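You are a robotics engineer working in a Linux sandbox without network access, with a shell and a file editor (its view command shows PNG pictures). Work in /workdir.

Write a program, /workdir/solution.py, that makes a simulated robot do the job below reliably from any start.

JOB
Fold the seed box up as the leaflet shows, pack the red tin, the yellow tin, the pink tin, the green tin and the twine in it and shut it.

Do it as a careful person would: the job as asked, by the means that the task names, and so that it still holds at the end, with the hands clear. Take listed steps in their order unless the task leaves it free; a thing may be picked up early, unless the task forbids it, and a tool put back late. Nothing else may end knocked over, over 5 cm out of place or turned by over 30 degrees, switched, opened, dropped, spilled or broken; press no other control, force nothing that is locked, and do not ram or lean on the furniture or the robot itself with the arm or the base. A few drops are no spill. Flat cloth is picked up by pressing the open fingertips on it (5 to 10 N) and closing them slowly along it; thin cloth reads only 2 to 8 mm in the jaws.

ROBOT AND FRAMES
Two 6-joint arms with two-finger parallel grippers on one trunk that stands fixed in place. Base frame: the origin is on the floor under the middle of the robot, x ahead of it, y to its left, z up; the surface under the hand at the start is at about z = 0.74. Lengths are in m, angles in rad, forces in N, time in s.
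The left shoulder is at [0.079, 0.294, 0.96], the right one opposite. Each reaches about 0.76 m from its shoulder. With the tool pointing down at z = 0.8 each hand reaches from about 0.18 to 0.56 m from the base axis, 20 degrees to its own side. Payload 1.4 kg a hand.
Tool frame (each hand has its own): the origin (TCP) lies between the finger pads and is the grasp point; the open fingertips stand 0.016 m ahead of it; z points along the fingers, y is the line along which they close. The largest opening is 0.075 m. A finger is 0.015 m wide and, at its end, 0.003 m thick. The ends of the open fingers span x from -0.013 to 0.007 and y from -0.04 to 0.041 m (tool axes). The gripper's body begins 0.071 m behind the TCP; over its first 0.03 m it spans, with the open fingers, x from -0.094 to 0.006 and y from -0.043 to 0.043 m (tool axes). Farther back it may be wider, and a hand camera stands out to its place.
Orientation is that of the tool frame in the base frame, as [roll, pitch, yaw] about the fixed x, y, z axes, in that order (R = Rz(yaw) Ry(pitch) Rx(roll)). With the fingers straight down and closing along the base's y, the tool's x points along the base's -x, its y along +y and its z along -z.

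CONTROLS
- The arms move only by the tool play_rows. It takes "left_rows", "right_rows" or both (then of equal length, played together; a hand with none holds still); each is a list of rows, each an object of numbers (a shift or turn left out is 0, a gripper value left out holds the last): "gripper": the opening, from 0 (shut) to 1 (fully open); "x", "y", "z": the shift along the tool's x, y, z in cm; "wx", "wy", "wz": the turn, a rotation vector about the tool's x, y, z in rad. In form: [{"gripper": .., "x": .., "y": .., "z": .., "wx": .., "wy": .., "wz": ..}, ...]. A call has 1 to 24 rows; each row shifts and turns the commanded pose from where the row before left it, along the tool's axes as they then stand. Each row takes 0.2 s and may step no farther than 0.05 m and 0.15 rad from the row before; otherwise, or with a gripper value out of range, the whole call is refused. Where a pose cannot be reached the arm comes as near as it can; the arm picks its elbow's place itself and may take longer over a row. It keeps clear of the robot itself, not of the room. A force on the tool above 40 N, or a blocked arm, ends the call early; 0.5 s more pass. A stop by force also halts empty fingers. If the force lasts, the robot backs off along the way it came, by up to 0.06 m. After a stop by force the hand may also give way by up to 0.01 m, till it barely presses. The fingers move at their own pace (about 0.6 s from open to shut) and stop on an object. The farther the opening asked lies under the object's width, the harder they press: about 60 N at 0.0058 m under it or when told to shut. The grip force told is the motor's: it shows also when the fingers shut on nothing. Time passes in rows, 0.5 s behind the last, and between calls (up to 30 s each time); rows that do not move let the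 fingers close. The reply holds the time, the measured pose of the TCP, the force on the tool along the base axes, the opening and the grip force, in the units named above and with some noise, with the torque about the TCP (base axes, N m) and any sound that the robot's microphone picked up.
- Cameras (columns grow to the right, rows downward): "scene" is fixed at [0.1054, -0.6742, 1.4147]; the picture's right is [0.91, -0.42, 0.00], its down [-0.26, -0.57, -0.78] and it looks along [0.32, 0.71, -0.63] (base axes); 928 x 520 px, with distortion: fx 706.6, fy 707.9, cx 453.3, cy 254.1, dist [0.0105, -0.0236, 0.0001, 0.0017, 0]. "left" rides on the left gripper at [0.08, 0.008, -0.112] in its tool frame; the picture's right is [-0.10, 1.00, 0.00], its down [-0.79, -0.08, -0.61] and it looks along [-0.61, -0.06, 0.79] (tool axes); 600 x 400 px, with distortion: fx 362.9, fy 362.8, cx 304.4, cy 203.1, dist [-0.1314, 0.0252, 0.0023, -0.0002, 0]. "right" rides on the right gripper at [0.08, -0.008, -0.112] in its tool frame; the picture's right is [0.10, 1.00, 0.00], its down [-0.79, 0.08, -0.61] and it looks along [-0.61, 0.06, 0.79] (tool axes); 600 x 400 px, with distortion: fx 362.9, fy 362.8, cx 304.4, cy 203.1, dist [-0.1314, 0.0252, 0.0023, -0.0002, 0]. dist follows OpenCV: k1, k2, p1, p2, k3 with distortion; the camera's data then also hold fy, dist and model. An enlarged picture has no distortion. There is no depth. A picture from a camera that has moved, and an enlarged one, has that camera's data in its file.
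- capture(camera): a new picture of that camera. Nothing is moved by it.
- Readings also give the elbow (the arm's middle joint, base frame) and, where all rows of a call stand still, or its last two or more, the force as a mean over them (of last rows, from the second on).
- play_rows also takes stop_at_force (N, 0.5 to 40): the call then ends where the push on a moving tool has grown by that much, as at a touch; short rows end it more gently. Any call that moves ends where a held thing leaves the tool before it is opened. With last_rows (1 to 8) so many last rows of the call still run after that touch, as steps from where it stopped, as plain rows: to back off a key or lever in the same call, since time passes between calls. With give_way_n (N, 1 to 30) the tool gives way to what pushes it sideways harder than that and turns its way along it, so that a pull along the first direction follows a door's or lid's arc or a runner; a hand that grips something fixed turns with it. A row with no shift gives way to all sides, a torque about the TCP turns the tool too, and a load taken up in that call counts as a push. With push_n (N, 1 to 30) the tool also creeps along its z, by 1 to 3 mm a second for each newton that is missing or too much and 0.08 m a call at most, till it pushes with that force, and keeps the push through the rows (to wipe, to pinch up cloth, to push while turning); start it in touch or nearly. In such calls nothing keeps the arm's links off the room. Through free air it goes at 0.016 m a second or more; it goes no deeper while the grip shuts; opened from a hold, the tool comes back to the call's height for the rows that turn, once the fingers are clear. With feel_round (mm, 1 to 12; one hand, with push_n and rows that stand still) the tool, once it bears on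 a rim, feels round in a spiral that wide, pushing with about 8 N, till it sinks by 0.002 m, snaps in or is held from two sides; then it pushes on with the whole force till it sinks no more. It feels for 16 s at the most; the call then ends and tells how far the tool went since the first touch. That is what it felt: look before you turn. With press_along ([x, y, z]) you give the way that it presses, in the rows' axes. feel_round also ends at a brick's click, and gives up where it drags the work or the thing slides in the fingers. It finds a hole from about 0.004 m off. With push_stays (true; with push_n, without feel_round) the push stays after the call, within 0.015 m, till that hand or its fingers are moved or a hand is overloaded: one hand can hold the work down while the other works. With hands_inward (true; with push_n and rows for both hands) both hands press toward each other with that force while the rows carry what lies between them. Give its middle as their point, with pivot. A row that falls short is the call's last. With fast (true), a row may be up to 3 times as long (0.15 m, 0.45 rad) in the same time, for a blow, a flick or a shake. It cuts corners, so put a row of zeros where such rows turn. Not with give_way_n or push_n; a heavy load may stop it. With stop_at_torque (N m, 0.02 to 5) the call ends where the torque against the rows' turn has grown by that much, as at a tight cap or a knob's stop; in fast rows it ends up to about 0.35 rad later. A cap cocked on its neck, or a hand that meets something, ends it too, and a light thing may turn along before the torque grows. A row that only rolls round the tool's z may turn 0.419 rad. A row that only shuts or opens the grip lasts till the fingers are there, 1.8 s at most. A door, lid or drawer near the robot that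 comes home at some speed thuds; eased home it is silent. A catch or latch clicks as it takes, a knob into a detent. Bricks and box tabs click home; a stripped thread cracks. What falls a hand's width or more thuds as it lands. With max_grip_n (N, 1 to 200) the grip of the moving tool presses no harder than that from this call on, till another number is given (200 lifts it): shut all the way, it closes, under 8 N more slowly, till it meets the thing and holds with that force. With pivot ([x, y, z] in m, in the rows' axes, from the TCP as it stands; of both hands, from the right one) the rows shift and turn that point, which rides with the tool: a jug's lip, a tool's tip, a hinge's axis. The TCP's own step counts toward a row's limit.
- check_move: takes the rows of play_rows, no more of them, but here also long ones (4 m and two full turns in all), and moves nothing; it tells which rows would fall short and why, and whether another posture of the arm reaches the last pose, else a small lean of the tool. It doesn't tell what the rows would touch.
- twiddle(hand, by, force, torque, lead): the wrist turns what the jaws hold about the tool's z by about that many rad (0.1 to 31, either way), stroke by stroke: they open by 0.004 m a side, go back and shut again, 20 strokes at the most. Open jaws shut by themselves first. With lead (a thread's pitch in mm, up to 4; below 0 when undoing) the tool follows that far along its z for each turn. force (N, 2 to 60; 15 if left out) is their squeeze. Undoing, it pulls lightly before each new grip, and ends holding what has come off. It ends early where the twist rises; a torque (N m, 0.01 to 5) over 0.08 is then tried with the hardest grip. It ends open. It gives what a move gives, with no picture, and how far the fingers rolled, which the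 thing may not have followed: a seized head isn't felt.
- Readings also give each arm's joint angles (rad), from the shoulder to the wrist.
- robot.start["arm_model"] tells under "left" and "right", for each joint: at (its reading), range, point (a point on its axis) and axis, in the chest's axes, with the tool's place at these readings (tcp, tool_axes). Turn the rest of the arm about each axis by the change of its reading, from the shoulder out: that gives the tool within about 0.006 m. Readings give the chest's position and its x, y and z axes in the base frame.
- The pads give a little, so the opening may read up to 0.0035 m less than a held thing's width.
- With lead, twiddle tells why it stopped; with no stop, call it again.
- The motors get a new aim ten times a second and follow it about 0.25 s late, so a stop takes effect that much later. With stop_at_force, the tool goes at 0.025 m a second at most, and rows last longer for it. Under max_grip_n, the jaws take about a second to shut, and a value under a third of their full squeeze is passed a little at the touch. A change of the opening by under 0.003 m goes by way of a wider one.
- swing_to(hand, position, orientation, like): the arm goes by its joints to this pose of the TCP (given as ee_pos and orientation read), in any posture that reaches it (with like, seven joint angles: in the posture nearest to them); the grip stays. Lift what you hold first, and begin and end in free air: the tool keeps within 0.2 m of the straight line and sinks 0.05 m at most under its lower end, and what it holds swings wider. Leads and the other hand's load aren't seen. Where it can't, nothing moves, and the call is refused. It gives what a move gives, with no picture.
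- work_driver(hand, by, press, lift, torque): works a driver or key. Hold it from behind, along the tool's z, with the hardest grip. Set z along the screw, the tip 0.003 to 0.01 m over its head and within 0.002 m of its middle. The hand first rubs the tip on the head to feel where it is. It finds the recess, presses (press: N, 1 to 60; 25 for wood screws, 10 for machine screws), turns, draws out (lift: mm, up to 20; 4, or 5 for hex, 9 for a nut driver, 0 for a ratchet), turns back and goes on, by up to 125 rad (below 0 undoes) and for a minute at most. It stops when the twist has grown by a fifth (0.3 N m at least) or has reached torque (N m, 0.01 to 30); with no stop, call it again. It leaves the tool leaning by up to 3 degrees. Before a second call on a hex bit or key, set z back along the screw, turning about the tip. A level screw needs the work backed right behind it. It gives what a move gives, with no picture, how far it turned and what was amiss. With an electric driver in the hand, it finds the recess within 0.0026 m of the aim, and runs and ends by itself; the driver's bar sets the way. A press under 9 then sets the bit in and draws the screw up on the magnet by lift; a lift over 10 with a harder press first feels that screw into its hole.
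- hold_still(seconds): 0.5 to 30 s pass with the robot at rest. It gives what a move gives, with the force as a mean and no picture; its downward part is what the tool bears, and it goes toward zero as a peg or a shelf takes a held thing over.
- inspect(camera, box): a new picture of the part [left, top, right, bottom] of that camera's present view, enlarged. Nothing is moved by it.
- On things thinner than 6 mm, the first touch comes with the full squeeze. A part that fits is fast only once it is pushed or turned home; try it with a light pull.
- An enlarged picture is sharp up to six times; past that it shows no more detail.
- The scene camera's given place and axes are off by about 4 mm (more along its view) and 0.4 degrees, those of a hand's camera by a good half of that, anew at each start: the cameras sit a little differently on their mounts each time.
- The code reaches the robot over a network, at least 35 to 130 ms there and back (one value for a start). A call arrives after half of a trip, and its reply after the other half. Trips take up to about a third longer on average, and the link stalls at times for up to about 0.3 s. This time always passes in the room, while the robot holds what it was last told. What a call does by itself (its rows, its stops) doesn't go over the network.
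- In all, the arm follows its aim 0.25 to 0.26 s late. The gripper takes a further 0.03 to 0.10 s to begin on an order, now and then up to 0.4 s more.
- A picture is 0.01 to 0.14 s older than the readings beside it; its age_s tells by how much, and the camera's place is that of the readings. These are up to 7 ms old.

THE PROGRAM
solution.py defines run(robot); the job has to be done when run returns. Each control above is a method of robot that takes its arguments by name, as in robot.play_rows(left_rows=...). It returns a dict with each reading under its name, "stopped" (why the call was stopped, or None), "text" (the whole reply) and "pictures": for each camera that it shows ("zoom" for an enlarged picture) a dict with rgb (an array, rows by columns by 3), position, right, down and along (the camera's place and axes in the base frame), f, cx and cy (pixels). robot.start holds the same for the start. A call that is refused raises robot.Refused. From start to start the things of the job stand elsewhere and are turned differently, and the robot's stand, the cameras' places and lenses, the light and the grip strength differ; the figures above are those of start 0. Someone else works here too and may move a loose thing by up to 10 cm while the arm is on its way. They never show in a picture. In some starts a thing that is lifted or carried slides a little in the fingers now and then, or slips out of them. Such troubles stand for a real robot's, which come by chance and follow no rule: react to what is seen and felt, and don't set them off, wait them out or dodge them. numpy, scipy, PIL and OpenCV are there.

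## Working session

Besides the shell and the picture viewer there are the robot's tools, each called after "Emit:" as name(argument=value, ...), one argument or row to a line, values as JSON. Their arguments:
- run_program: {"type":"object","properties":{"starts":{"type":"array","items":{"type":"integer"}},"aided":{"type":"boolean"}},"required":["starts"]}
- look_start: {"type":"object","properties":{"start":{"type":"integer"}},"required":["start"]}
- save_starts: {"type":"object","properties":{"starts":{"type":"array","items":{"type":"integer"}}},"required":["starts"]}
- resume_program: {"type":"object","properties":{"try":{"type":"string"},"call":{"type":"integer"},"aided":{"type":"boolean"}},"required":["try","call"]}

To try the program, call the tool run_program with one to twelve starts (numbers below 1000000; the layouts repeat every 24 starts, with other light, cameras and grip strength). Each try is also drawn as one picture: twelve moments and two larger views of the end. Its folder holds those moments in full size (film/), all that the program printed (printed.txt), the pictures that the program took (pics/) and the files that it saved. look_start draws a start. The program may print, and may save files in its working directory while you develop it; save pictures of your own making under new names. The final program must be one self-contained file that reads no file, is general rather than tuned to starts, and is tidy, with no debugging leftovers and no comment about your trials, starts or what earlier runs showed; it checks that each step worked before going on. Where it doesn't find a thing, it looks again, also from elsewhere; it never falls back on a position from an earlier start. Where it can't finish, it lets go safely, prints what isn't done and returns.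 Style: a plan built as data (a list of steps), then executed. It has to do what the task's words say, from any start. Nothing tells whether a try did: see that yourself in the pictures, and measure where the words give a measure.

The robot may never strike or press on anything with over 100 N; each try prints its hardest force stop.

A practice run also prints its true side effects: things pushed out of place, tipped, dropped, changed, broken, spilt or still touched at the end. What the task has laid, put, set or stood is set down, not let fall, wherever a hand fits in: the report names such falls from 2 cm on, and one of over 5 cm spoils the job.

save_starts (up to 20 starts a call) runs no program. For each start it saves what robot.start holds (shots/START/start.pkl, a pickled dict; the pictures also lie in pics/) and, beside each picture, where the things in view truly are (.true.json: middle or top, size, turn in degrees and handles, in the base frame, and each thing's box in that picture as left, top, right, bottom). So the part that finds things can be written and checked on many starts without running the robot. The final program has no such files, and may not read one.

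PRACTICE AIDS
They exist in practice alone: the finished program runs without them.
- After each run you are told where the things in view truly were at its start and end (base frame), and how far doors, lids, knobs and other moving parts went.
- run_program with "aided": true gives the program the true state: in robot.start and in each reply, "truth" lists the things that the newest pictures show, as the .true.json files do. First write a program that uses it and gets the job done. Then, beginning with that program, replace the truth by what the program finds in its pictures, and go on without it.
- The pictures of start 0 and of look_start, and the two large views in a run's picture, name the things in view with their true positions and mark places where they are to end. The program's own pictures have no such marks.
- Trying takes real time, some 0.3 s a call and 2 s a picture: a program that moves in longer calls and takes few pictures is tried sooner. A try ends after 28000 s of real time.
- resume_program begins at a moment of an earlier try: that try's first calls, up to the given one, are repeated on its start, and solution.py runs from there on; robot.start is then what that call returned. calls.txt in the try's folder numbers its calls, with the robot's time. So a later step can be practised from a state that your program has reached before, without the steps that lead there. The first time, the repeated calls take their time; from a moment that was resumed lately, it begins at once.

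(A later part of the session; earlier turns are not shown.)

```bash
cd /workdir; cat dev/job.py
```

```text
def cos_sin(degrees):
    return np.cos(np.radians(degrees)), np.sin(np.radians(degrees))


def key_in(F, R, place, point=(0, 0, 16), push=(0, 0, 0), grip=None, **how):
    """The key that puts a point of the tool (mm) at a place (mm) of the frame F; R and push are in that frame too."""
    point = np.array(point) / 1000
    T = F @ pose(R, np.array(place) / 1000 - R @ point)
    return Key(T, None if grip is None else grip / 1000, F[:3, :3] @ push, point, **how)


def on_wall(F, s, flip, pitch, u, v, **how):
    """The key for fingers that straddle a raised side or ear from above, at these flat coordinates."""
    R = np.c_[[0, -s * flip, 0], [0, 0, flip], [-s, 0, 0]] @ ry(np.radians(pitch))
    return key_in(F, R, (s * u, v, 0), **how)


# What swings up with a crease: each panel, its length (mm) and its share in the bending.
STRIPS = {'front': (('front', 51.2, 1.0), ('top', 6.4, 0.45), ('inner', 49.8, 0.42)), 
          'back': (('back', 51.2, 1.0), ('lid', 143.2, 0.75), ('flap', 43.5, 0.2)),
          **{f'{end} {part}': ((f'{end} {part}', length, 1.0),) for end in ('far', 'near') for part, length in (('side', 51.5), ('wing', 42))}}
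STRIPS['flap'] = (('flap', 43.5, 1.0),)


class Crease:
    """Keys for a hand that closes across a flat crease: x runs outward over the panel, z up (mm, degrees, N)."""

    def __init__(self, world, name, along, hand, flip, pitch):
        _, point, axis, _ = PANELS[name]
        self.local = pose(np.c_[np.cross(UP, axis), -axis, UP], point + np.abs(axis) * along / 1000)
        self.name, self.along, self.hand, self.flip, self.pitch, self.overlap = name, along, hand, flip, pitch, 12
        self.panels, lengths, shares = zip(*STRIPS[name])
        self.lengths, self.shares, self.length = np.array(lengths), np.array(shares), sum(lengths)
        self.follow(world)

    def follow(self, world):
        self.frame = world.box @ self.local
        self.rest = np.array([world.fold[panel] for panel in self.panels])

    def finger(self, side, x, z, opening, lean, push, **how):
        R = ry(-np.radians(lean)) @ attitude(-90 * self.flip, self.pitch)
        point = (0.5 + np.clip(self.pitch, -5.5, 5.5), side * self.flip * opening / 2, 16)
        return key_in(self.frame, R, (x, 0, z), point, (push[0], 0, push[1]), **how)

    def outer(self, x, z, opening=75, lean=0, push=(0, 0), **how):
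        return self.finger(1, x, z, opening, lean, push, **how)

    def middle(self, x, z, opening=75, lean=0, push=(0, 0), **how):
        return self.finger(0, x, z, opening, lean, push, **how)

    def inner(self, x, z, opening=75, lean=0, push=(0, 0), **how):
        return self.finger(-1, x, z, opening, lean, push, **how)

    def bent(self, angle):
        change = (angle - self.rest[0]) * self.shares
        return self.rest + np.r_[change[0], np.minimum(change[1:], 10)]

    def touch(self, angles, overlap=0.0):
        """Where a fingertip is that reaches this far past the edge; and the last panel's direction."""
        directions = np.array([cos_sin(a) for a in np.cumsum(angles)])
        c, s = directions[-1]
        return self.lengths @ directions + [1.5 * s, -1.5 * c] - overlap * (directions[-1] if c < 0 else np.array([0, 1])), c, s

    def arc(self, angle, force, **how):
        """The outer pad presses square on the panel with this force; where it has little hold, it leans with the panel."""
        angles = self.bent(angle)
        (place, c, s), slope = self.touch(angles, self.overlap), angles.sum()
        lean = np.interp(slope, (self.rest.sum(), 35, 70), (-4, 10 if self.overlap < 6 else 0, 0)) if self.rest.sum() < 30 else 0
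        along = np.interp(slope, (20, 60), (4.5, 0)) * (force > 0) + 0.2 * force
        opening = np.interp(slope, (40, 70), (75, 35)) if len(angles) > 1 else 75
        return self.outer(*place, opening, lean, force * np.array([-s, c]) - along * np.array([c, s]), grip=opening, **how)

    def approach(self):
        (x, z), _, _ = self.touch(self.rest)
        return [self.outer(x + 12, z + 45), self.outer(x + 9, max(z - 14, -1.5), lean=-4)]

    def held(self, angle, slope, force=0, **how):
        """The jaws hold the last panel at this slope, with the others at their angle and pushed outward."""
        place = self.lengths[:-1].sum() * np.array(cos_sin(angle)) + (self.lengths[-1] - 18) * np.array(cos_sin(slope))
        return self.middle(*place, 3, slope - 90, force * np.array(cos_sin(angle - 90)), **how)

    def palm(self, force, height=0, sway=0, **how):
        """The hand, pitched along the rolled wall between its fingers, bears on that wall's top with its heel."""
        R = attitude(-90 * self.flip, -27)
        key = key_in(self.frame, R, np.array([-3.2, 0, 17]) - height * R[:, 2], push=(sway, 0, -force), **how)
        key.point = np.array([-0.094, 0, -0.071])
        return key

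    def roll(self, slope, force, **how):
        """The inner fingertip bears down on the inner wall; past level, the outer pad backs the front wall."""
        top = np.interp(slope, (150, 200, 230, 270), (6, 12, 30, 90))
        place = self.touch((90, top, slope - 90 - top), 11)[0] + [np.interp(slope, (170, 200, 215, 245), (0, 9, 8, 0)), 0]
        lean = np.interp(slope, (200, 260), (-20, 0))
        opening = min(65, (1.5 - place[0]) / cos_sin(lean)[0] + np.interp(slope, (165, 235, 250), (25, 12, 0)))
        return self.inner(*place, opening, lean, (np.interp(slope, (150, 180, 230, 270), (-2, 0, 0, -4)), -force), grip=opening, **how)

    def felt(self, arm):
        """The panel's angle by the place of the outer fingertip, and the force with which that presses square on it."""
        tip = 1000 * apply(inverse(self.frame) @ arm.T, arm.point)[::2]
        angle = min(np.arange(0.0, 180), key=lambda a: np.linalg.norm((self.touch(self.bent(a), self.overlap)[0] - tip) * [1, 0.5]))
        _, c, s = self.touch(self.bent(angle))
        return angle, self.frame[:3, :3].T @ arm.needed() @ [-s, 0, c]


class Hold:
    """Shut fingers that pin a flat panel to the table."""

    def __init__(self, hand, spot, R):
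        self.hand, self.spot, self.R = hand, spot, R
        self.corner = min(((x, y, 16) for x in (-5, 6) for y in (-2, 2)), key=lambda c: R[2] @ c)

    def key(self, box, height, force=0, **how):
        back = -self.R[:, 2] * height * 0.5 * [1, 1, 0]
        return key_in(box, self.R, np.array([*self.spot[:2], 1.5 + sum(self.spot[2:]) + height]) + back, self.corner, (0, -0.3 * force * (len(self.spot) > 2), -force), grip=0, **how)


# The outline of the blank with its far side up, and where fingertips go beyond it.
WORK_RIM = np.array([(u, v, CELL) for name, (*_, outline) in PANELS.items() if 'far' not in name or 'wing' in name
                     for a, b in zip(outline, np.roll(outline, -1, 0)) for u, v in np.linspace(a, b, 6)]
                    + [(0, 0.205, CELL), (0, -0.335, CELL), (0.155, -0.215, CELL), (0.11, 0.13, CELL), (0.11, -0.13, CELL)])
LEANS = [rz(np.radians(bearing)) @ ry(np.radians(lean)) @ attitude(spin) for lean in (35, 20, 48) for bearing in range(0, 360, 30) for spin in range(0, 360, 90)]


CARRY = 60
CORNERS = [np.array([u, v, CARD / 2]) for u in (-0.055, 0.055) for v in (-0.032, 0.02)]
MIDDLE = np.array([0, -0.006, CARD / 2])


def grasp(foot, bearing, pitch, height=0, **how):
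    """The key for fingers round a thing that stands at this foot, or so many mm above it."""
    return key_in(np.eye(4), attitude(bearing, pitch), 1000 * foot + [0, 0, 14 + height], (0, 0, 8), **how)


class Job:
    def __init__(self, robot):
        self.robot, self.hands, self.world = robot, Hands(robot), World()
        self.router = Router(self.hands, self.world)
        self.eyes = Eyes(robot, self.hands, self.world, self.router)
        self.hold, self.touched = None, ()

    def look(self, hand, expected=None, back=True):
        self.eyes.look(hand, expected, back)

    def move(self, hand, *keys, **options):
        self.hands.move({hand: list(keys)}, **options)
        if DEV: rep(self, hand)

    def sweep(self, hand, keys):
        """How much room (m) a hand has along its keys, from its joints' ends and from the room; and what it sweeps."""
        arm, shapes, room = self.hands[hand], [], 1.0
        for key in keys:
            q, reach = arm.joints(key.T)
            if reach < 0.03:
                return -1.0, None
            shapes.append(balls(arm, q, OPEN if key.grip is None else key.grip))
            room = min(room, reach / 10, self.world.gap_to_room(shapes[-1]) + 0.005, gap_to_plate(balls(arm, q, OPEN, as_read=True)) + 0.005)
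        return room, tuple(np.concatenate(part) for part in zip(*shapes))

    def holds(self, hand, spots, states, leans):
        """The ways in which a hand can pin the box, with the room that each leaves, its cost and its shape."""
        arm, box, found = self.hands[hand], self.world.box, []
        frames = [self.world.frames(**state) for state in states]
        for (*spot, cost), (rank, R) in product(spots, enumerate(leans)):
            hold = Hold(hand, spot, R)
            q, reach = arm.joints(hold.key(box, 0).T)
            if reach > 0.05 and arm.joints(hold.key(box, 70).T)[1] > 0.03:
                shape = balls(arm, q, 0.0)
                room = min(reach / 10, self.world.gap_to_room(shape) + 0.005)
                if room > 0.008:
                    high = shape[0][:, 2] - shape[1] > TABLE + 0.022 + sum(spot[2:]) / 1000
                    room = min([room] + [self.world.gap_to_box((shape[0][high], shape[1][high]), f) + 0.005 for f in frames])
                    found.append((room, cost + 0.002 * rank / len(leans) + 0.025 * (1 - arm.share(q, 20 * UP, TIP)), hold, shape))
        return [f for f in found if f[0] > 0.008]

    def arrange(self, options, spots, states, leans=LEANS):
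        """Of the options (cost, hand, keys, stance) the stance with most room, and the other hand's hold to go with it."""
        ranked = []
        for cost, hand, keys, stance in options:
            room, swept = self.sweep(hand, keys)
            if room > 0.003:
                ranked.append((min(room, 0.02) - cost, room, cost, hand, swept, stance))
        best, holds = (-1.0, None, None), {}
        for score, room, cost, hand, swept, stance in sorted(ranked, key=lambda r: -r[0]):
            if score <= best[0]:
                break
            if not spots:
                return stance, None
            if hand not in holds:
                holds[hand] = self.holds(other_hand(hand), spots, states, leans)
            for hold_room, hold_cost, hold, shape in sorted(holds[hand], key=lambda h: h[1]):
                least = min(room, hold_room, 0.02)
                if least - cost - hold_cost > best[0]:
                    arm, first = self.hands[hold.hand], tuple(part[:len(shape[1])] for part in swept)
                    least = min(least, gap_between_arms(shape, swept))
                    if least > 0.002:
                        least = min(least, gap_between_arms(balls(arm, arm.joints(hold.key(self.world.box, 70).T)[0], 0.0), first))
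                    if least > 0.002 and least - cost - hold_cost > best[0]:
                        best = (least - cost - hold_cost, stance, hold)
        if best[1] is None:
            raise Trouble('the hands cannot get at the box where it lies')
        if DEV: print('arrange', round(best[0], 4), best[1] if isinstance(best[1], tuple) else [vars(best[1])[k] for k in ('hand', 'along', 'flip', 'pitch')], best[2].spot)
        return best[1:]

    def open_to(self, hand, opening):
        arm = self.hands[hand]
        if abs(arm.width - opening / 1000) > 0.004:
            self.hands.move({hand: [Key(arm.goal, opening / 1000, rest=3)]}, max_grip_n=200)

    def descend(self, hand, key, *before):
        """Comes down to a key, slowly at the end and with the joints' friction worked off just above it."""
        def above(height, speed):
            return Key(pose(key.T[:3, :3], key.T[:3, 3] + height * UP), key.grip, point=key.point, speed=speed)
        self.hands.move({hand: [*before, above(0.02, 0.12), above(0.006, 0.04)]})
        self.hands.settle([hand])
        self.move(hand, above(0, 0.015))

    def pin(self, hold, force):
        box, hand = self.world.box, hold.hand
        self.hands.move({hand: [hold.key(box, 20, speed=0.1), hold.key(box, 6, speed=0.04)]}, max_grip_n=200)
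        self.hands.settle([hand], within=0.002, tries=2)
        self.move(hand, hold.key(box, 0, speed=0.015), hold.key(box, 0, 3, rest=1), hold.key(box, 0, force / 2), hold.key(box, 0, force, rest=1))
        self.hold = hold, box

    def unpin(self):
        if self.hold:
            hold, box = self.hold
            self.hands.move({hold.hand: [hold.key(box, 0, 8), hold.key(box, 0, rest=1), hold.key(box, 70, speed=0.08)]})
            self.hold = None

    def lift_edge(self, crease, strength):
        """Pinches the panel's edge, with the inner finger on the card before the crease, and rolls the hand inward."""
        hand, arm, length, press = crease.hand, self.hands[crease.hand], crease.length, strength * np.array([-5, -13])
        self.engage(crease)
        self.move(hand, crease.middle(length - 37.5, 0, 75, -1.5, press, rest=2))
        self.move(hand, crease.middle(length - 36, 0, 72, -1.5, press, grip=0, rest=3), max_grip_n=7 * strength)
        opening = arm.width * 1000
        pressed = crease.middle(length - opening / 2, 0, opening, -1.5, press, rest=2)
        self.move(hand, pressed, max_grip_n=14 * strength)
        opening = arm.width * 1000 + 2
        x = length - opening
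        self.move(hand, Key(pressed.T, (opening - 6) / 1000, pressed.push, pressed.point), crease.inner(x, 1.5, opening, 3, press, speed=0.1),
                  crease.inner(x, 1.5, opening, 22, press * [0.5, 0.85], speed=0.1, rest=1), crease.inner(x, 1.5, opening, 8, press * [0, 0.4], speed=0.1))
        self.move(hand, crease.inner(x, 1.5, 75, 4, (0, -2), grip=75, rest=2), crease.outer(length + 12, 45, speed=0.1), max_grip_n=200)

    def engage(self, crease, depth=10):
        """Brings the outer pad against the panel's edge, with the fingertip on the table where that edge is low."""
        (x, z), _, _ = crease.touch(crease.rest)
        height, press = (-1.5, -4.5) if z < depth + 2 else (z - depth, 0)
        crease.overlap = z - height
        self.descend(crease.hand, crease.outer(x + 9, height, lean=-6, grip=75), crease.outer(x + 12, z + 30))
        self.move(crease.hand, crease.outer(x + 9, height, lean=-6, push=(0, 2.2 * press), rest=int(press < 0)),
                  crease.outer(x, height, lean=-6, push=(-2, press), speed=0.03), crease.outer(x, height, lean=-6, push=(press - 2, press), rest=int(press < 0)))

    def bend(self, crease, peak, strength):
        """Pushes a panel over toward the peak angle, step by step, with as much force as it turns out to need."""
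        hand, angle, force, pace = crease.hand, crease.rest[0], 1.5 * strength, 19 if len(crease.rest) == 1 else 14
< truncated lines 257-491 >
...rip_n=12)
        self.move(hand, crease.palm(3, grip=45, rest=2), crease.palm(0, 60, speed=0.1), max_grip_n=200)
        self.world.fold.update({name: 90 for name in PANELS if 'side' in name or name.endswith('ear')}, top=88)
        self.look(hand, {'front': 89, 'inner': 92}, back=False)
        self.unpin()
        if self.world.fold['front'] < 84 or self.world.fold['inner'] < 75:
            raise Trouble('the front wall does not hold')

    def wing(self, name):
        sign = 1 if 'far' in name else -1
        spots = [(sign * u, v, abs(u - 30) * 2e-5 + abs(v + 215) * 5e-5) for u in (-20, 10, 40) for v in (-255, -240, -185, -165, -145)]
        self.raise_panel(name, (-215, -200, -230), spots, 1.0, 168, 80)

    def flap(self):
        """Lifts the lid by its flap, takes the flap in the jaws and lays the lid down again under it."""
        spots = [(u, v, abs(u) * 2e-5 + abs(v + 50) * 4e-5) for u in (-30, 0, 30) for v in (-50, -20, 10)]
        crease = self.get_at(self.creases('back', (0, 25, -25)), lambda c: c.approach() + [c.arc(20, 0), c.arc(50, 0), c.held(57, 65), c.held(9, 95), c.held(9, 122)],
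                             spots, [{'back': 60}])
        hand = crease.hand
        for _ in range(6):
            crease.follow(self.world)
            if crease.rest[2] > 50:
                break
            if crease.touch(crease.rest)[0][1] < 22:
                self.bend(crease, 32, 0.25)
                expected = {'back': 4, 'lid': 4, 'flap': 0}
            else:
                self.engage(crease, 18)
                self.move(hand, *[crease.arc(a, f, speed=0.09) for a, f in zip(np.linspace(crease.rest[0], 50, 5)[1:], (0.3, 0.5, 0.7, 0.8))])
                (x, z), _, _ = crease.touch(crease.bent(50), 18)
                angle, slope = 50 + 0.74 * crease.bent(50)[1], crease.bent(50).sum()
                self.move(hand, crease.outer(x, z, 20, slope - 90, (-1, 0.5), grip=20), crease.held(angle, slope, -1, grip=0, rest=4), max_grip_n=50)
                self.move(hand, *[crease.held(*k, speed=0.1) for k in ((50, 70, 0.5), (38, 75, 1), (26, 80, 1.5), (16, 88, 1.5), (10, 100, 2), (9, 122, 2))])
                self.wait(3)
                self.move(hand, *[crease.held(*k, speed=0.1) for k in ((14, 110, 1), (22, 92, 0))])
                key = crease.held(22, 92, grip=50, rest=2)
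                self.move(hand, key, Key(pose(key.T[:3, :3], key.T[:3, 3] + 0.06 * UP), speed=0.1), max_grip_n=200)
                expected = {'back': 15, 'lid': 8, 'flap': 62}
            self.look(hand, expected)
        else:
            raise Trouble('the flap does not stay up')
        self.unpin()

    def grasp_room(self, hand, name, foot, bearing, pitch, opening):
        """The room (m) that a hand has when it comes down round a thing that stands at this foot."""
        arm, frames = self.hands[hand], self.world.frames()
        (q, reach), (_, above) = (arm.joints(grasp(foot, bearing, pitch, height).T) for height in (0, CARRY))
        if min(reach, above) < 0.03:
            return -1.0
        centres, radii = shape = balls(arm, q, opening / 1000)
        others = np.array([place for other, place in self.world.feet().items() if other != name])
        beside, over = cdist(centres[:, :2], others[:, :2]) - 0.0215, centres[:, 2:] - others[:, 2] - 0.022
        goods = np.min(np.hypot(np.maximum(beside, 0), np.maximum(over, 0)) - radii[:, None])
        del frames['floor']
        return min(reach / 10, goods + 0.003, self.world.gap_to_room(shape, picking=True), self.world.gap_to_box(shape, frames) + 0.002)

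    def plan_carry(self, name, spots):
        """The hand, its bearing and pitch at the thing and at its new place, and that place; None if there is no way."""
        foot, best = self.world.feet()[name], (0.0, None)

        def stances(hand, foot, pitches, opening):
            natural = np.degrees(np.arctan2(*(foot - SHOULDER[hand])[1::-1]))
            return sorted(((min(self.grasp_room(hand, name, foot, natural + turn, pitch, opening), 0.008) - 1e-5 * abs(turn), natural + turn, pitch)
                           for turn in range(-90, 91, 15) for pitch in pitches), reverse=True)
        for hand, pitch in product(HANDS, (20, 28, 36, 44, 12, 52)):
            room, *take = stances(hand, foot, [pitch], 60)[0]
            for rank, place in enumerate(spots):
                cost = 2e-4 * rank + 2e-5 * abs(pitch - 20)
                if room - cost > best[0]:
                    there, *put = stances(hand, apply(self.world.box, place), [pitch], 44)[0]
                    best = max(best, (min(room, there) - cost, (hand, take, put, place)), key=lambda b: b[0])
        if DEV: print('carry', name, round(1000 * best[0], 1), best[1] and f'{best[1][0]} {np.round(best[1][1])} {np.round(best[1][2])} {1000 * best[1][3][:2]}')
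        return best if best[0] > 0.003 else None

    def carry(self, name, hand, take, put, place):
        """Looks closely at a thing, picks it up, carries it low over the wall and sets it down in the box."""
        arm, foot = self.hands[hand], self.world.feet()[name]
        self.open_to(hand, 75)
        self.router.go(**{hand: grasp(foot, *take, CARRY).T, other_hand(hand): None})
        self.hands.settle([hand], within=0.002, tries=1)
        seen = spot(self.eyes.picture(hand), name, foot, 0.03)
        self.world.packed.pop(name, None)
        self.world.goods[name] = seen[0] if seen else self.eyes.search(name, foot)
        if DEV: report_good(self.eyes, name, seen)
        if np.linalg.norm(self.world.goods[name] - foot) > 0.012 or not seen:
            if np.linalg.norm(self.world.goods[name] - foot) > 0.012:
                raise Moved(f'the {name} has shifted')
            self.router.go(**{hand: grasp(foot, *take, CARRY).T, other_hand(hand): None})
        foot = self.world.goods[name]
        self.move(hand, grasp(foot, *take, 45, grip=60, speed=0.08), grasp(foot, *take, 24, speed=0.05))
        self.hands.settle([hand], within=0.0015, tries=2)
        self.move(hand, grasp(foot, *take, 5, speed=0.04))
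        self.hands.settle([hand], within=0.0015, tries=1)
        self.move(hand, grasp(foot, *take, speed=0.02))
        self.move(hand, grasp(foot, *take, grip=0, rest=6), max_grip_n=40)
        if abs(arm.width + 0.001 - GOODS[name][1]) > 0.004:
            raise Trouble(f'the {name} is not in the fingers')
        target = apply(self.world.box, place)
        self.move(hand, grasp(foot, *take, 15, speed=0.04), grasp(foot, *take, CARRY, speed=0.08))
        self.world.goods[name] = (foot + target) / 2
        self.move(hand, grasp(target, *put, CARRY, speed=0.12))
        self.hands.settle([hand], within=0.003, tries=1)
        fit = self.eyes.track(hand, [], False, most=1)
        self.world.goods[name] = target
        if fit:
            self.eyes.accept(fit)
        else:
            self.look(other_hand(hand), back=False)
        target = apply(self.world.box, place)
        self.move(hand, grasp(target, *put, 28, speed=0.06))
        self.hands.settle([hand], within=0.002, tries=1)
        self.move(hand, grasp(target, *put, 6, speed=0.04), grasp(target, *put, -1, speed=0.02), grasp(target, *put, -1, push=(0, 0, -3), rest=2))
        self.move(hand, grasp(target, *put, -1, push=(0, 0, -1), grip=50, rest=3), grasp(target, *put, 25, speed=0.05),
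                  grasp(target, *put, CARRY + 10, speed=0.1), grasp(target, *put, CARRY + 10, grip=75, rest=2), max_grip_n=200)
        self.check_packed(name, self.eyes.picture(hand), target)

    def check_packed(self, name, view, foot):
        seen = spot(view, name, foot, 0.03)
        if DEV: report_good(self.eyes, name, seen)
        self.world.goods[name] = seen[0] if seen else self.eyes.search(name, foot)
        place = apply(inverse(self.world.box), self.world.goods[name])
        if abs(place[0]) > 0.066 or not -0.048 < place[1] < 0.034:
            raise Trouble(f'the {name} is not well inside the box')
        self.world.packed[name] = place

    def pack(self, name):
        """Brings a thing to a free corner of the box, by way of its middle if need be; the last one stays there."""
        self.touched = []
        for _ in range(2):
            taken = np.array([place for other, place in self.world.packed.items() if other != name] + [np.ones(3)])
            corners = [place for place in CORNERS if cdist([place], taken).min() > 0.035]
            direct = self.plan_carry(name, corners) if corners else None
            plan = direct or self.plan_carry(name, [MIDDLE])
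            if not plan:
                raise Trouble(f'the hands cannot bring the {name} into the box')
            self.carry(name, *plan[1])
            if direct or not corners:
                break

    def shut(self):
        """One hand pushes the lid over and backs the box; the other straddles the lid's front edge and leads the flap in."""
        def behind(c, back, lid, reach, opening=0, lean=35, force=(0, 0), off=2, **how):
            place = 51.2 * np.array(cos_sin(back)) + reach * np.array(cos_sin(back + lid)) + (1.5 + off) * np.array(cos_sin(back + lid - 90))
            return c.inner(*place, opening, -lean, force, grip=opening, **how)

        def over(c):
            back, lid = c.rest[:2]
            return [behind(c, back, lid, reach, 0, 30, off=off) for reach, off in ((200, 0), (175, 22), (130, 18))]

        def pin(c, height, force=0, **how):
            return c.middle(-3 + 0.5 * height, 54 + height, 0, -42, (-0.3 * force, -force), grip=0, **how)

        def on_flap(c, slope, flap, lean, force=0, down=0, farther=0, height=0, **how):
            (a, b), (d, e) = cos_sin(slope), cos_sin(slope - flap)
            place = np.array([-153.2 - farther, 51.2 + height]) + 143.2 * np.array([a, b]) + 27 * np.array([d, e]) + 1.5 * np.array([-e, d])
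            return c.outer(*place, 38, -lean, (-force, -down), grip=38, **how)

        def on_lid(c, slope, force=0, opening=70, lean=8, height=0, **how):
            place = np.array([-153.2, 52.7 + height]) + 110 * np.array(cos_sin(slope))
            return c.inner(*place, opening, -lean, (0, -force), grip=opening, **how)
        self.touched = ['back', 'lid', 'flap']
        rear, _ = self.arrange([(cost, c.hand, over(c) + [behind(c, 52, 40, 130), behind(c, 80, 25, 30, 56, 45), behind(c, 90, 70, 35, 50, 50)], c)
                                for cost, c in self.creases('back', (0, 25, -25)) if c.hand == 'right'], [], [])
        fore, _ = self.arrange([(cost, c.hand, [pin(c, 0), pin(c, 70), on_flap(c, 40, 60, 12, height=30), on_flap(c, 14, 105, 30), on_lid(c, 0)], c)
                                for cost, c in self.creases('front', (0, 25, -25)) if c.hand == 'left'], [], [])
        for hand in HANDS:
            self.open_to(hand, 0)
        self.router.go(left=pin(fore, 70).T, right=over(rear)[0].T)
        self.look('right')
        for crease in (rear, fore):
            crease.follow(self.world)
        self.move('left', pin(fore, 20, speed=0.1), pin(fore, 6, speed=0.04))
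        self.hands.settle(['left'], within=0.002, tries=2)
        self.move('left', pin(fore, -1, speed=0.015), pin(fore, -1, 3, rest=1), pin(fore, -1, 6), pin(fore, -1, 12, rest=1))
        back, lid = rear.rest[:2]
        self.move('right', *over(rear), *[behind(rear, back + s * (56 - back), lid + s * (34 - lid), 130, speed=0.08) for s in np.linspace(0, 1, 5)])
        for k in ((62, 32, 100, 0, 35, (-1, 0)), (68, 28, 70, 30, 40, (-1.5, 0)), (76, 24, 45, 56, 45, (-2, 0)), (86, 22, 32, 56, 50, (-3, -0.5)),
                  (90, 32, 32, 56, 50, (-3.5, -2)), (90, 44, 35, 56, 50, (-3, -3)), (90, 56, 38, 56, 50, (-2, -5.5)), (90, 56, 40, 56, 50, (-1, -5.5))):
            self.move('right', behind(rear, *k, speed=0.06, rest=1))
        self.move('left', pin(fore, -1, 5), pin(fore, 0, rest=1), pin(fore, 20, speed=0.08), fore.middle(70, 110, 0, -35), on_flap(fore, 38, 62, 12, height=45))
        self.look('left', {'back': 90, 'lid': 52, 'flap': self.world.fold['flap']})
        for crease in (rear, fore):
            crease.follow(self.world)
        slope, flap = 180 - self.world.fold['lid'] - self.world.fold['back'], self.world.fold['flap']
        rest = flap
        x, z = 1000 * apply(inverse(rear.frame) @ self.hands['right'].T, self.hands['right'].point)[::2]
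        opening = np.clip((1.5 - x) / cos_sin(50)[0], 30, 70)

        def backing(force, down, drop=0, **how):
            return rear.outer(1.5, z - opening * cos_sin(50)[1] - drop, opening, -50, (-force, -down), grip=opening, **how)
        self.move('right', backing(1, 5, rest=2))
        self.move('left', on_flap(fore, slope, flap, 12, height=10, speed=0.06))
        self.hands.settle(['left'], within=0.002, tries=2)
        snap(self, 0.16)
        self.move('left', on_flap(fore, slope, flap, 12, speed=0.04), on_flap(fore, 30, flap + 8, 15, 0.5, 1.5, speed=0.04))
        force, down, shift = 1.0, 2.0, 0.0

        def lead(steps, farther=0):
            nonlocal force, down, shift
            for step in steps:
                self.hands.move({'left': [on_flap(fore, *step, force, down, shift + farther, speed=0.03, rest=1)], 'right': [backing(force, 3, 3)]})
                force = np.clip(np.mean([-c.frame[:3, 0] @ self.hands[c.hand].needed() for c in (fore, rear)]) + 0.4, 1, 8)
                down = np.clip(0.3 - self.hands['left'].needed()[2], 1, down + 1.5)
                shift = np.clip(1000 * rear.frame[:3, 0] @ (self.hands['right'].tip - apply(self.hands['right'].goal, TIP)), -4, 4)
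                rep(self, 'left'); rep(self, 'right')
            return 1000 * (self.hands['left'].tip - apply(self.hands['left'].goal, TIP))[2]
        lead([(27, 82, 19), (25, 95, 24)])
        for farther in (0, 3, 6, 9):
            lead([(23, 105, 28), (22, 108, 30)], farther)
            light = down
            if lead([(18, 109, 30), (14, 106, 30), (14, 106, 30)], farther) < 3.5:
                break
            down = light
        else:
            raise Trouble('the flap does not go in')
        lead([(12, 101, 27)], farther / 2)
        snap(self, 0.16)
        self.hands.move({'left': [on_lid(fore, 11, down, 38, 12, speed=0.08), on_lid(fore, 11, down, 44, -5, speed=0.08), on_lid(fore, 9, down, 70, -5, rest=2)], 'right': [backing(1, 2, 6)]})
        rep(self, 'left'); rep(self, 'right')
        for slope, force in ((4, 5), (0, 7), (0, 10)):
            self.move('left', on_lid(fore, slope, force, speed=0.04, rest=2))
        snap(self, 0.16)
        self.wait(4)
        self.hands.move({'left': [on_lid(fore, 0, 3), on_lid(fore, 0, rest=1), on_lid(fore, 0, height=70, speed=0.06)],
                         'right': [backing(0, 0, 6, rest=1), rear.outer(15, z - opening * cos_sin(50)[1] + 10, opening, -50), rear.outer(35, 110, opening, -50)]})
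        self.wait(5)
        self.look('left', {'back': 90, 'lid': 90}, back=False)
        if self.world.fold['back'] + self.world.fold['lid'] < 175:
            raise Trouble('the lid does not stay shut')
```

```bash
cd /workdir; sed -n 255,495p dev/job.py
```

```text
        """Pushes a panel over toward the peak angle, step by step, with as much force as it turns out to need."""
        hand, angle, force, pace = crease.hand, crease.rest[0], 1.5 * strength, 19 if len(crease.rest) == 1 else 14
        self.engage(crease)
        if angle < 20:
            self.move(hand, *[crease.arc(angle + a, f * strength, speed=0.045) for a, f in ((0.5, 0.5), (4, 1.5), (12, 3.5), (24, 5))])
            angle, force = angle + 22, 5 * strength
        for _ in range(18):
            if angle > peak - 3:
                break
            self.move(hand, crease.arc(min(angle + pace, peak + 6), force, speed=0.06))
            before, (angle, force) = angle, crease.felt(self.hands[hand])
            force = np.clip(force, 0, 9.5 * strength)
            if angle < before + 2 and (angle > 120 or force > 9 * strength):
                break
        self.wait(8 if angle > 100 else 2)
        back = max(angle - 65, 0.35 * angle)
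        x, z = crease.touch(crease.bent(back))[0]
        self.move(hand, *[crease.arc(a, 0, speed=0.08) for a in np.linspace(angle, back, 5)[1:]], crease.outer(x + 10, z + 35, grip=75, speed=0.1))

    def creases(self, name, alongs, pitches=(0, 15, -15, 30, -30), flips=(1, -1)):
        return [(abs(along - alongs[0]) * 4e-5 + abs(pitch) * 3e-4, Crease(self.world, name, along, hand, flip, pitch))
                for along, hand, flip, pitch in product(alongs, HANDS, flips, pitches)]

    def get_at(self, creases, keys, spots, states, force=20):
        """Chooses among the ways to work at a crease, brings that hand to its first key, and pins the box with the other."""
        crease, hold = self.arrange([(cost, c.hand, keys(c), c) for cost, c in creases], spots, states)
        self.touched = [name for name in crease.panels if name != 'top']
        self.open_to(hold.hand, 0)
        self.open_to(crease.hand, 75)
        self.router.go(**{hold.hand: hold.key(self.world.box, 70).T, crease.hand: keys(crease)[0].T})
        self.look(crease.hand)
        self.pin(hold, force)
        return crease

    def raise_panel(self, name, alongs, spots, strength, peak, enough):
        crease = self.get_at(self.creases(name, alongs), lambda c: c.approach() + [c.arc(a, 0) for a in (45, 90, peak + 5)] + [c.inner(-18, 1.5, lean=22)],
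                             spots, [{name: 90}])
        for attempt in range(6):
            crease.follow(self.world)
            if crease.rest[0] > enough:
                break
            if crease.rest[0] < 7:
                self.lift_edge(crease, strength * (1 + 0.1 * attempt))
                self.look(crease.hand, {name: 8})
                self.world.fold[name] = max(self.world.fold[name], 5)
                crease.follow(self.world)
            self.bend(crease, peak, strength)
            self.look(crease.hand, {name: enough})
        else:
            raise Trouble(f'the {name} does not stay up')
        self.unpin()

    def wait(self, seconds):
        self.hands.take(self.robot.hold_still(seconds=seconds))

    def withdraw(self):
        """Lets go of the card and lifts both hands clear of it."""
        self.hold = None
        for hand, arm in self.hands.arm.items():
            if arm.tip[2] < TABLE + 0.1:
                grip = min(arm.width + 0.02, OPEN) if arm.width > 0.0015 else None
                self.hands.move({hand: [Key(arm.T, grip, push=arm.push / 2), Key(arm.T, rest=2)]}, max_grip_n=200)
                inward = (SHOULDER[hand] - arm.tip) * [1, 1, 0]
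                for share in (0, 0.05, 0.1):
                    T = pose(arm.T[:3, :3], arm.T[:3, 3] + (TABLE + 0.1 - arm.tip[2]) * UP + share * inward)
                    if arm.joints(T)[1] > 0:
                        self.hands.move({hand: [Key(T, speed=0.08)]})
                        break

    def recover(self):
        """Takes the hands off, finds out how the box now lies, and slides it back if it has strayed."""
        self.withdraw()
        if self.world.goods:
            self.router.go(right=None, left=None)
            with suppress(Moved):
                self.look('left', {name: self.world.fold[name] for name in self.touched}, back=False)
            if self.world.fold['far side'] > 60 and self.world.fold['back'] < 40:
                self.place(0.004)

    def survey(self):
        self.eyes.survey()

    def merit(self, box):
        """How good a place is to work at: with room round the blank, and near the middle of both arms' reach."""
        room = min(self.world.to_clutter(apply(box, WORK_RIM)).min(), 0.015)
        return room - 0.02 * abs(box[1, 3] - 0.085) - 0.3 * abs(box[0, 3] - 0.365) - 0.03 * abs(yaw_of(box))

    def place(self, gain=0.001):
        """Slides the box to the best place, if that is better than where it lies."""
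        places = product(np.arange(0.345, 0.4, 0.005), np.arange(0, 0.33, 0.01), np.radians(np.arange(-15, 16, 3)))
        goal = max((box_frame(*place) for place in places), key=self.merit)
        if DEV: print('place', (1000 * goal[:2, 3]).round(), np.degrees(yaw_of(goal)).round(), 'room', round(1000 * self.world.to_clutter(apply(goal, WORK_RIM)).min()))
        if self.merit(goal) > self.merit(self.world.box) + gain:
            self.drag(goal)

    def drag(self, goal):
        """Slides the box to another place by its raised far side."""
        start, self.touched = self.world.box, ['far side']

        def key(box, stance, height=0, **how):
            _, flip, pitch, lean = stance
            return on_wall(panel_frames(box, {'far side': np.radians(lean)})['far side'], 1, flip, pitch, 126 + height, 0, **how)
        options = []
        for stance in product(HANDS, (1, -1), (0, 15, -15, 30, -30), (self.world.fold['far side'], 90)):
            keys = [key(box, stance, height, grip=40) for box in (start, goal) for height in (0, 55)]
            options.append((abs(stance[2]) * 2e-4 + stance[3] * 1e-4, stance[0], keys, stance))
        stance, _ = self.arrange(options, [], [])
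        hand = stance[0]
        self.open_to(hand, 40)
        self.router.go(**{hand: key(start, stance, 55).T, other_hand(hand): None})
        self.look(hand)
        start = self.world.box
        self.move(hand, key(start, stance, 25, speed=0.1), key(start, stance, speed=0.06))
        self.hands.settle([hand], within=0.002, tries=2)
        self.move(hand, key(start, stance, grip=0, rest=5), max_grip_n=30)
        self.move(hand, key(goal, stance, speed=0.07))
        self.hands.settle([hand], within=0.002, tries=2)
        self.world.box = goal
        self.move(hand, key(goal, stance, grip=40, rest=2), key(goal, stance, 55, speed=0.1), max_grip_n=200)
        self.look(hand, {'far side': self.world.fold['far side']}, back=False)

    def side(self, name):
        sign = 1 if name == 'far side' else -1
        spots = [(sign * u, v, abs(u - 30) * 2e-5 + abs(v) * 5e-5) for u in (-20, 10, 40) for v in (-50, -30, 30, 50)]
        self.raise_panel(name, (0, 25, -25), spots, 1.0, 135, 70)

    def ear(self, name):
        """Grips an ear from above and twists it in, well past square."""
        side = PANELS[name][0]
        s, t = (1 if 'far' in name else -1), (1 if 'front' in name else -1)

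        def key(stance, angle, height=0, **how):
            _, flip, pitch, lean = stance
            return on_wall(self.world.frames(**{name: angle, side: lean})[name], s, flip, pitch, 130 + height, t * 118, **how)
        options = []
        for stance in product(HANDS, (1, -1), (0, 15, -15, 30, -30), (82, 90)):
            keys = [key(stance, a, grip=10) for a in (60, 100, 152)] + [key(stance, a, h, grip=60) for a in (20, 90) for h in (0, 50)]
            options.append((abs(stance[2]) * 2e-4 + (stance[3] - 82) * 2e-4, stance[0], keys, stance))
        spots = [(u, v, (350 - np.hypot(u - 96 * s, v - 73 * t)) * 1e-5) for u in (-60, 0, 60) for v in (-250, -180, 160)]
        stance, hold = self.arrange(options, spots, [{}])
        hand, start, self.touched = stance[0], max(self.world.fold[name], 20), [side, name]
        self.open_to(hold.hand, 0)
        self.open_to(hand, 60)
        self.router.go(**{hold.hand: hold.key(self.world.box, 70).T, hand: key(stance, start, 50).T})
        self.look(hand)
        self.pin(hold, 12)
        self.move(hand, key(stance, start, 30, speed=0.1), key(stance, start, speed=0.06))
        self.hands.settle([hand], within=0.003, tries=1)
        self.move(hand, key(stance, start, grip=0, rest=5), max_grip_n=15)
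        self.move(hand, *[key(stance, a, speed=0.3) for a in np.linspace(start, 152, 9)[1:]])
        self.wait(6)
        if DEV: rep(self, hand)
        self.move(hand, *[key(stance, a, speed=0.3) for a in np.linspace(152, 90, 5)[1:]])
        self.move(hand, key(stance, 90, grip=30, rest=2), key(stance, 90, 50, speed=0.1), max_grip_n=200)
        self.look(hand, {side: self.world.fold[side], name: 88}, back=False)
        self.unpin()
        if self.world.fold[name] < 80:
            raise Trouble(f'the {name} does not stay in')

    def front(self):
        """Raises the front wall, and breaks the inner wall's crease with that wall in the jaws."""
        spots = [(u, v, abs(u) * 2e-5 + abs(v + 20) * 4e-5) for u in (-30, 0, 30) for v in (-50, -35, -20)]
        crease = self.get_at(self.creases('front', (0, 15, -15)), lambda c: c.approach() + [c.arc(20, 0), c.arc(45, 0), c.held(0, 90), c.held(98, 118)],
                             spots, [{'front': 90}])
        hand = crease.hand
        for _ in range(9):
            crease.follow(self.world)
            if crease.rest[2] > 20 and crease.rest[0] > 35:
                break
            if crease.rest[0] < 9:
                self.bend(crease, 45, 0.45)
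                expected = {'front': 18, 'inner': 3}
            else:
                self.engage(crease, 18)
                self.move(hand, *[crease.arc(a, f, speed=0.06) for a, f in zip(np.linspace(crease.rest[0], 46, 4)[1:], (0.7, 1.4, 2))])
                (x, z), _, _ = crease.touch(crease.bent(46), 18)
                slope = crease.bent(46).sum() + 2
                self.move(hand, crease.outer(x, z, 20, slope - 88, (-2, 1), grip=20), crease.held(46, slope, -2, grip=0, rest=4), max_grip_n=50)
                self.move(hand, *[crease.held(*k, speed=0.06) for k in ((40, slope, 3), (30, 68, 4.5), (15, 70, 5), (0, 75, 6), (0, 90, 7))])
                self.move(hand, *[crease.held(*k, speed=0.08) for k in ((15, 80, 2), (38, 85, -1), (60, 97, -3), (80, 108, -4), (98, 118, -5))])
                self.wait(2)
                self.move(hand, crease.held(80, 108, -2, speed=0.08), crease.held(58, 95, speed=0.08))
                self.move(hand, crease.held(58, 95, grip=65, rest=2), crease.middle(45, 125, 65, -10, speed=0.1), max_grip_n=200)
                expected = {'front': 50, 'inner': 36}
            self.look(hand, expected)
        else:
            raise Trouble('the front wall does not rise')
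        self.unpin()

    def roll(self):
        """Rolls the inner wall over the ears, pinches it to the front wall and presses it down till its tabs click."""
        def behind(c, share, **how):
            angles = c.rest + share * ((90, 6, 56) - c.rest)
            place = c.touch(angles, 12)[0] + [3 - 2 * share, 0]
            return c.inner(*place, 65, -20, 4.5 * share * np.array(cos_sin(angles.sum() + 90)), grip=65, **how)

        def approach(c):
            x, z = c.touch(c.rest)[0]
            return [c.inner(x + 20, z + 25, 65, -20, grip=65), c.inner(x + 12, z - 12, 65, -20, speed=0.1)]
        if self.world.fold['front'] > 84 and self.world.fold['inner'] > 75:
            return
        creases = [c for flip in (1, -1) for c in self.creases('front', (-55 * flip, -40 * flip), (0,), (flip,))]
        spots = [(u, v, abs(u) * 2e-5 + abs(v + 20) * 4e-5) for u in (-30, 0, 30) for v in (-50, -35, -20)]
        crease = self.get_at(creases, lambda c: approach(c) + [c.roll(s, 0) for s in (150, 200, 270)] + [c.palm(0), c.palm(0, 60)], spots, [{'front': 90}], 10)
        crease.follow(self.world)
        hand, arm = crease.hand, self.hands[crease.hand]
        self.move(hand, *approach(crease))
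        self.hands.settle([hand], within=0.003, tries=1)
        self.move(hand, *[behind(crease, share, speed=0.06) for share in np.linspace(0, 1, 5)])
        slope, force = 152, 7
        for _ in range(16):
            self.move(hand, crease.roll(slope + 18, force, speed=0.05, rest=1), max_grip_n=50)
            x, z = 1000 * apply(inverse(crease.frame) @ arm.T, arm.point)[::2]
            slope, force = np.degrees(np.arctan2(z - 57, x + 3)) % 360, np.clip(-arm.needed()[2] + 1, 7, 19)
            if slope > 213:
                break
        else:
            raise Trouble('the inner wall does not go over the ears')
        keys = [crease.roll(s, 14, speed=0.1, rest=rest) for s, rest in ((245, 0), (258, 0), (270, 10))]
        for key in keys:
            key.grip = 0
        self.move(hand, *keys)
        self.hands.heard = ''
        opening = 1000 * arm.width + 2.5
        self.move(hand, crease.middle(1.5 - opening / 2, 17, opening, push=(0, -4), rest=1))
        self.move(hand, crease.middle(1.5 - opening / 2, 17, opening, push=(0, -4), grip=opening, rest=3))
        self.move(hand, crease.palm(4, speed=0.05, rest=1), crease.palm(10, rest=1), crease.palm(18, rest=1), crease.palm(26, rest=4))
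        for squeeze in (35, 11, 8, 6, 0) * 6:
            if 'click' in self.hands.heard:
                break
            if squeeze:
                self.move(hand, crease.palm(27, grip=0, rest=7), max_grip_n=squeeze)
            else:
                self.move(hand, *[crease.palm(27, sway=sway, grip=14, rest=2) for sway in (4, -4, 4, -4, 0)])
        else:
            raise Trouble('the tabs do not click into their slots')
        self.move(hand, crease.palm(26, grip=18, rest=4), max_grip_n=12)
        self.move(hand, crease.palm(3, grip=45, rest=2), crease.palm(0, 60, speed=0.1), max_grip_n=200)
        self.world.fold.update({name: 90 for name in PANELS if 'side' in name or name.endswith('ear')}, top=88)
        self.look(hand, {'front': 89, 'inner': 92}, back=False)
        self.unpin()
```

```bash
cd /workdir; for s in 0 1 2 4 5 6 8 11; do echo "## $s"; grep -E "^(==|--|TROUBLE|GIVEN|DONE|survey)" runs/056_start$s/log.txt | cut -c1-250 | awk '/^==/{t=$0; next} /^--/{printf "%s %s; ", substr(t,4,14), $5; next} {print "\n" t "\n  " $0}'; echo; done
```

```text
## 0

== 0 find the flat box and the goods
  survey 18 shots; gauge [-3.   3.8] 0.5 box 290 97 -7
0 find the fla 104; 1 far side up 217; 2 slide the bo 248; 3 near side up 327; 
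== 4 far front ear in
  TROUBLE [<1667 in ear>, <612 in go>, <438 in travel>] right hand out of reach, approached as far as the arm can: row 11 (row 11: the arm would meet the other arm; short by 0.012 m and 0.087 rad) | 

== 4 far front ear in
  TROUBLE [<1595 in recover>, <1590 in withdraw>, <433 in move>] left hand out of reach, approached as far as the arm can: row 1 (row 1: the arm would meet the other arm; short by 0.017 m and 0.035 rad) | 
4 far front ea 402; 5 near front e 447; 6 far back ear 497; 7 near back ea 545; 8 front wall u 644; 9 inner wall r 704; 10 far wing up 792; 11 near wing u 880; 12 lid flap up 1014; 13 pack the re 1044; 
== 14 pack the yellow tin
  TROUBLE [<1895 in pack>, <1865 in carry>, <1178 in accept>] the box has shifted | 

== 14 pack the yellow tin
  TROUBLE [<1895 in pack>, <1846 in carry>] the yellow tin has shifted | 
14 pack the ye 1151; 15 pack the pi 1180; 
== 16 pack the green tin
  TROUBLE , line 2075, in dev_run

## 1

== 0 find the flat box and the goods
  survey 18 shots; gauge [11. -5.] -1.6 box 329 241 -26
0 find the fla 100; 1 far side up 178; 2 slide the bo 206; 
== 3 near side up
  TROUBLE [<1648 in side>, <1570 in raise_panel>, <1526 in bend>] right hand out of reach, approached as far as the arm can: row 1 (row 1: the arm would meet the robot's body; short by 0.018 m and 0.052 rad) | 

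== 3 near side up
  TROUBLE [<1595 in recover>, <1585 in withdraw>, <433 in move>] right hand out of reach, approached as far as the arm can: row 1 (row 1: the arm would meet the robot's body; short by 0.008 m and 0.035 rad) | 

== 3 near side up
  TROUBLE [<1599 in recover>, <1411 in look>, <1186 in look>] left hand out of reach, approached as far as the arm can: row 9 (row 9: the arm would meet the robot's body; short by 0.034 m and 0.087 rad) | 

== 3 near side up
  GIVEN UP

## 2

== 0 find the flat box and the goods
  survey 19 shots; gauge [ 3.5 -9.4] -2.3 box 314 3 -29
0 find the fla 105; 1 far side up 181; 2 slide the bo 217; 
== 3 near side up
  TROUBLE [<1648 in side>, <1566 in raise_panel>, <1502 in lift_edge>] right hand out of reach, approached as far as the arm can: row 1 (row 1: the arm would meet the robot's body; short by 0.014 m and 0.017 rad) | 

== 3 near side up
  TROUBLE [<1648 in side>, <1566 in raise_panel>, <1502 in lift_edge>] left hand out of reach, approached as far as the arm can: row 3 (row 3: the arm would meet the robot's body; short by 0.016 m and 0.035 rad) | 

== 3 near side up
  TROUBLE [<1648 in side>, <1566 in raise_panel>, <1502 in lift_edge>] right hand out of reach, approached as far as the arm can: row 1 (row 1: the arm would meet the robot's body; short by 0.01 m and 0.017 rad) | 

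== 3 near side up
  GIVEN UP

## 4

== 0 find the flat box and the goods
  survey 19 shots; gauge [ 13.3 -14.7] -2.0 box 357 262 1
0 find the fla 100; 1 far side up 178; 2 slide the bo 201; 
== 3 near side up
  TROUBLE [<1648 in side>, <1566 in raise_panel>, <1502 in lift_edge>] right hand out of reach, approached as far as the arm can: row 1 (row 1: the arm would meet the robot's body; short by 0.012 m and 0.017 rad) | 

== 3 near side up
  TROUBLE [<1599 in recover>, <1411 in look>, <1186 in look>] left hand out of reach, approached as far as the arm can: row 7 (row 7: the arm would meet the robot's body; short by 0.035 m and 0.122 rad) | 

== 3 near side up
  TROUBLE [<1599 in recover>, <1411 in look>, <1186 in look>] left hand out of reach, approached as far as the arm can: row 9 (row 9: the arm would meet the robot's body; short by 0.02 m and 0.07 rad) | 

== 3 near side up
  GIVEN UP

## 5

== 0 find the flat box and the goods
  survey 19 shots; gauge [ 0.2 -1.5] 0.5 box 358 67 -8
0 find the fla 98; 1 far side up 167; 2 slide the bo 199; 3 near side up 277; 4 far front ea 325; 5 near front e 376; 6 far back ear 422; 7 near back ea 468; 8 front wall u 566; 
== 9 inner wall rolled over the ears
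  TROUBLE [<1759 in roll>] the tabs do not click into their slots | 

== 9 inner wall rolled over the ears
  TROUBLE [<1759 in roll>] the tabs do not click into their slots | 

== 9 inner wall rolled over the ears
  TROUBLE [<1759 in roll>] the tabs do not click into their slots | 

== 9 inner wall rolled over the ears
  GIVEN UP

## 6

== 0 find the flat box and the goods
  survey 20 shots; gauge [-8.8  3.8] 0.6 box 344 137 -23
0 find the fla 99; 1 far side up 283; 2 slide the bo 318; 
== 3 near side up
  TROUBLE [<1648 in side>, <1566 in raise_panel>, <1502 in lift_edge>] left hand out of reach, approached as far as the arm can: row 1 (row 1: the arm would meet the robot's body; short by 0.022 m and 0.035 rad) | 

== 3 near side up
  TROUBLE [<1648 in side>, <1566 in raise_panel>, <1502 in lift_edge>] left hand out of reach, approached as far as the arm can: row 3 (row 3: the arm would meet the robot's body; short by 0.012 m and 0.0 rad) | 

== 3 near side up
  TROUBLE [<1648 in side>, <1570 in raise_panel>, <1526 in bend>] left hand out of reach, approached as far as the arm can: row 1 (row 1: the arm would meet the robot's body; short by 0.006 m and 0.0 rad) | 

== 3 near side up
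  GIVEN UP

## 8

== 0 find the flat box and the goods
  survey 15 shots; gauge [-9.3 -2.5] -0.0 box 339 122 18
0 find the fla 102; 1 far side up 387; 2 slide the bo 412; 3 near side up 587; 4 far front ea 632; 5 near front e 683; 6 far back ear 732; 7 near back ea 780; 8 front wall u 876; 
== 9 inner wall rolled over the ears
  TROUBLE [<1759 in roll>] the tabs do not click into their slots | 

== 9 inner wall rolled over the ears
  TROUBLE [<1750 in roll>, <1414 in move>, <433 in move>] stopped in row 13 (left hand): the arm was blocked; the commanded pose is now the measured one | box 376 104 -2 tilt 20 top=36 back=3 inner=34 FS=77

== 9 inner wall rolled over the ears
  TROUBLE [<1759 in roll>] the tabs do not click into their slots | 

== 9 inner wall rolled over the ears
  GIVEN UP

## 11

== 0 find the flat box and the goods
  survey 19 shots; gauge [ 7.6 -9.5] -2.1 box 331 62 -30
0 find the fla 99; 1 far side up 288; 2 slide the bo 322; 
== 3 near side up
  TROUBLE [<1648 in side>, <1566 in raise_panel>, <1502 in lift_edge>] left hand out of reach, approached as far as the arm can: row 1 (row 1: the arm would meet the robot's body; short by 0.005 m and 0.017 rad) | 

== 3 near side up
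  TROUBLE [<1595 in recover>, <1585 in withdraw>, <433 in move>] left hand out of reach, approached as far as the arm can: row 1 (row 1: the arm would meet the robot's body; short by 0.006 m and 0.0 rad) | 

== 3 near side up
  TROUBLE [<1648 in side>, <1566 in raise_panel>, <1502 in lift_edge>] left hand out of reach, approached as far as the arm can: row 3 (row 3: the arm would meet the robot's body; short by 0.017 m and 0.035 rad) | 

== 3 near side up
  GIVEN UP
```

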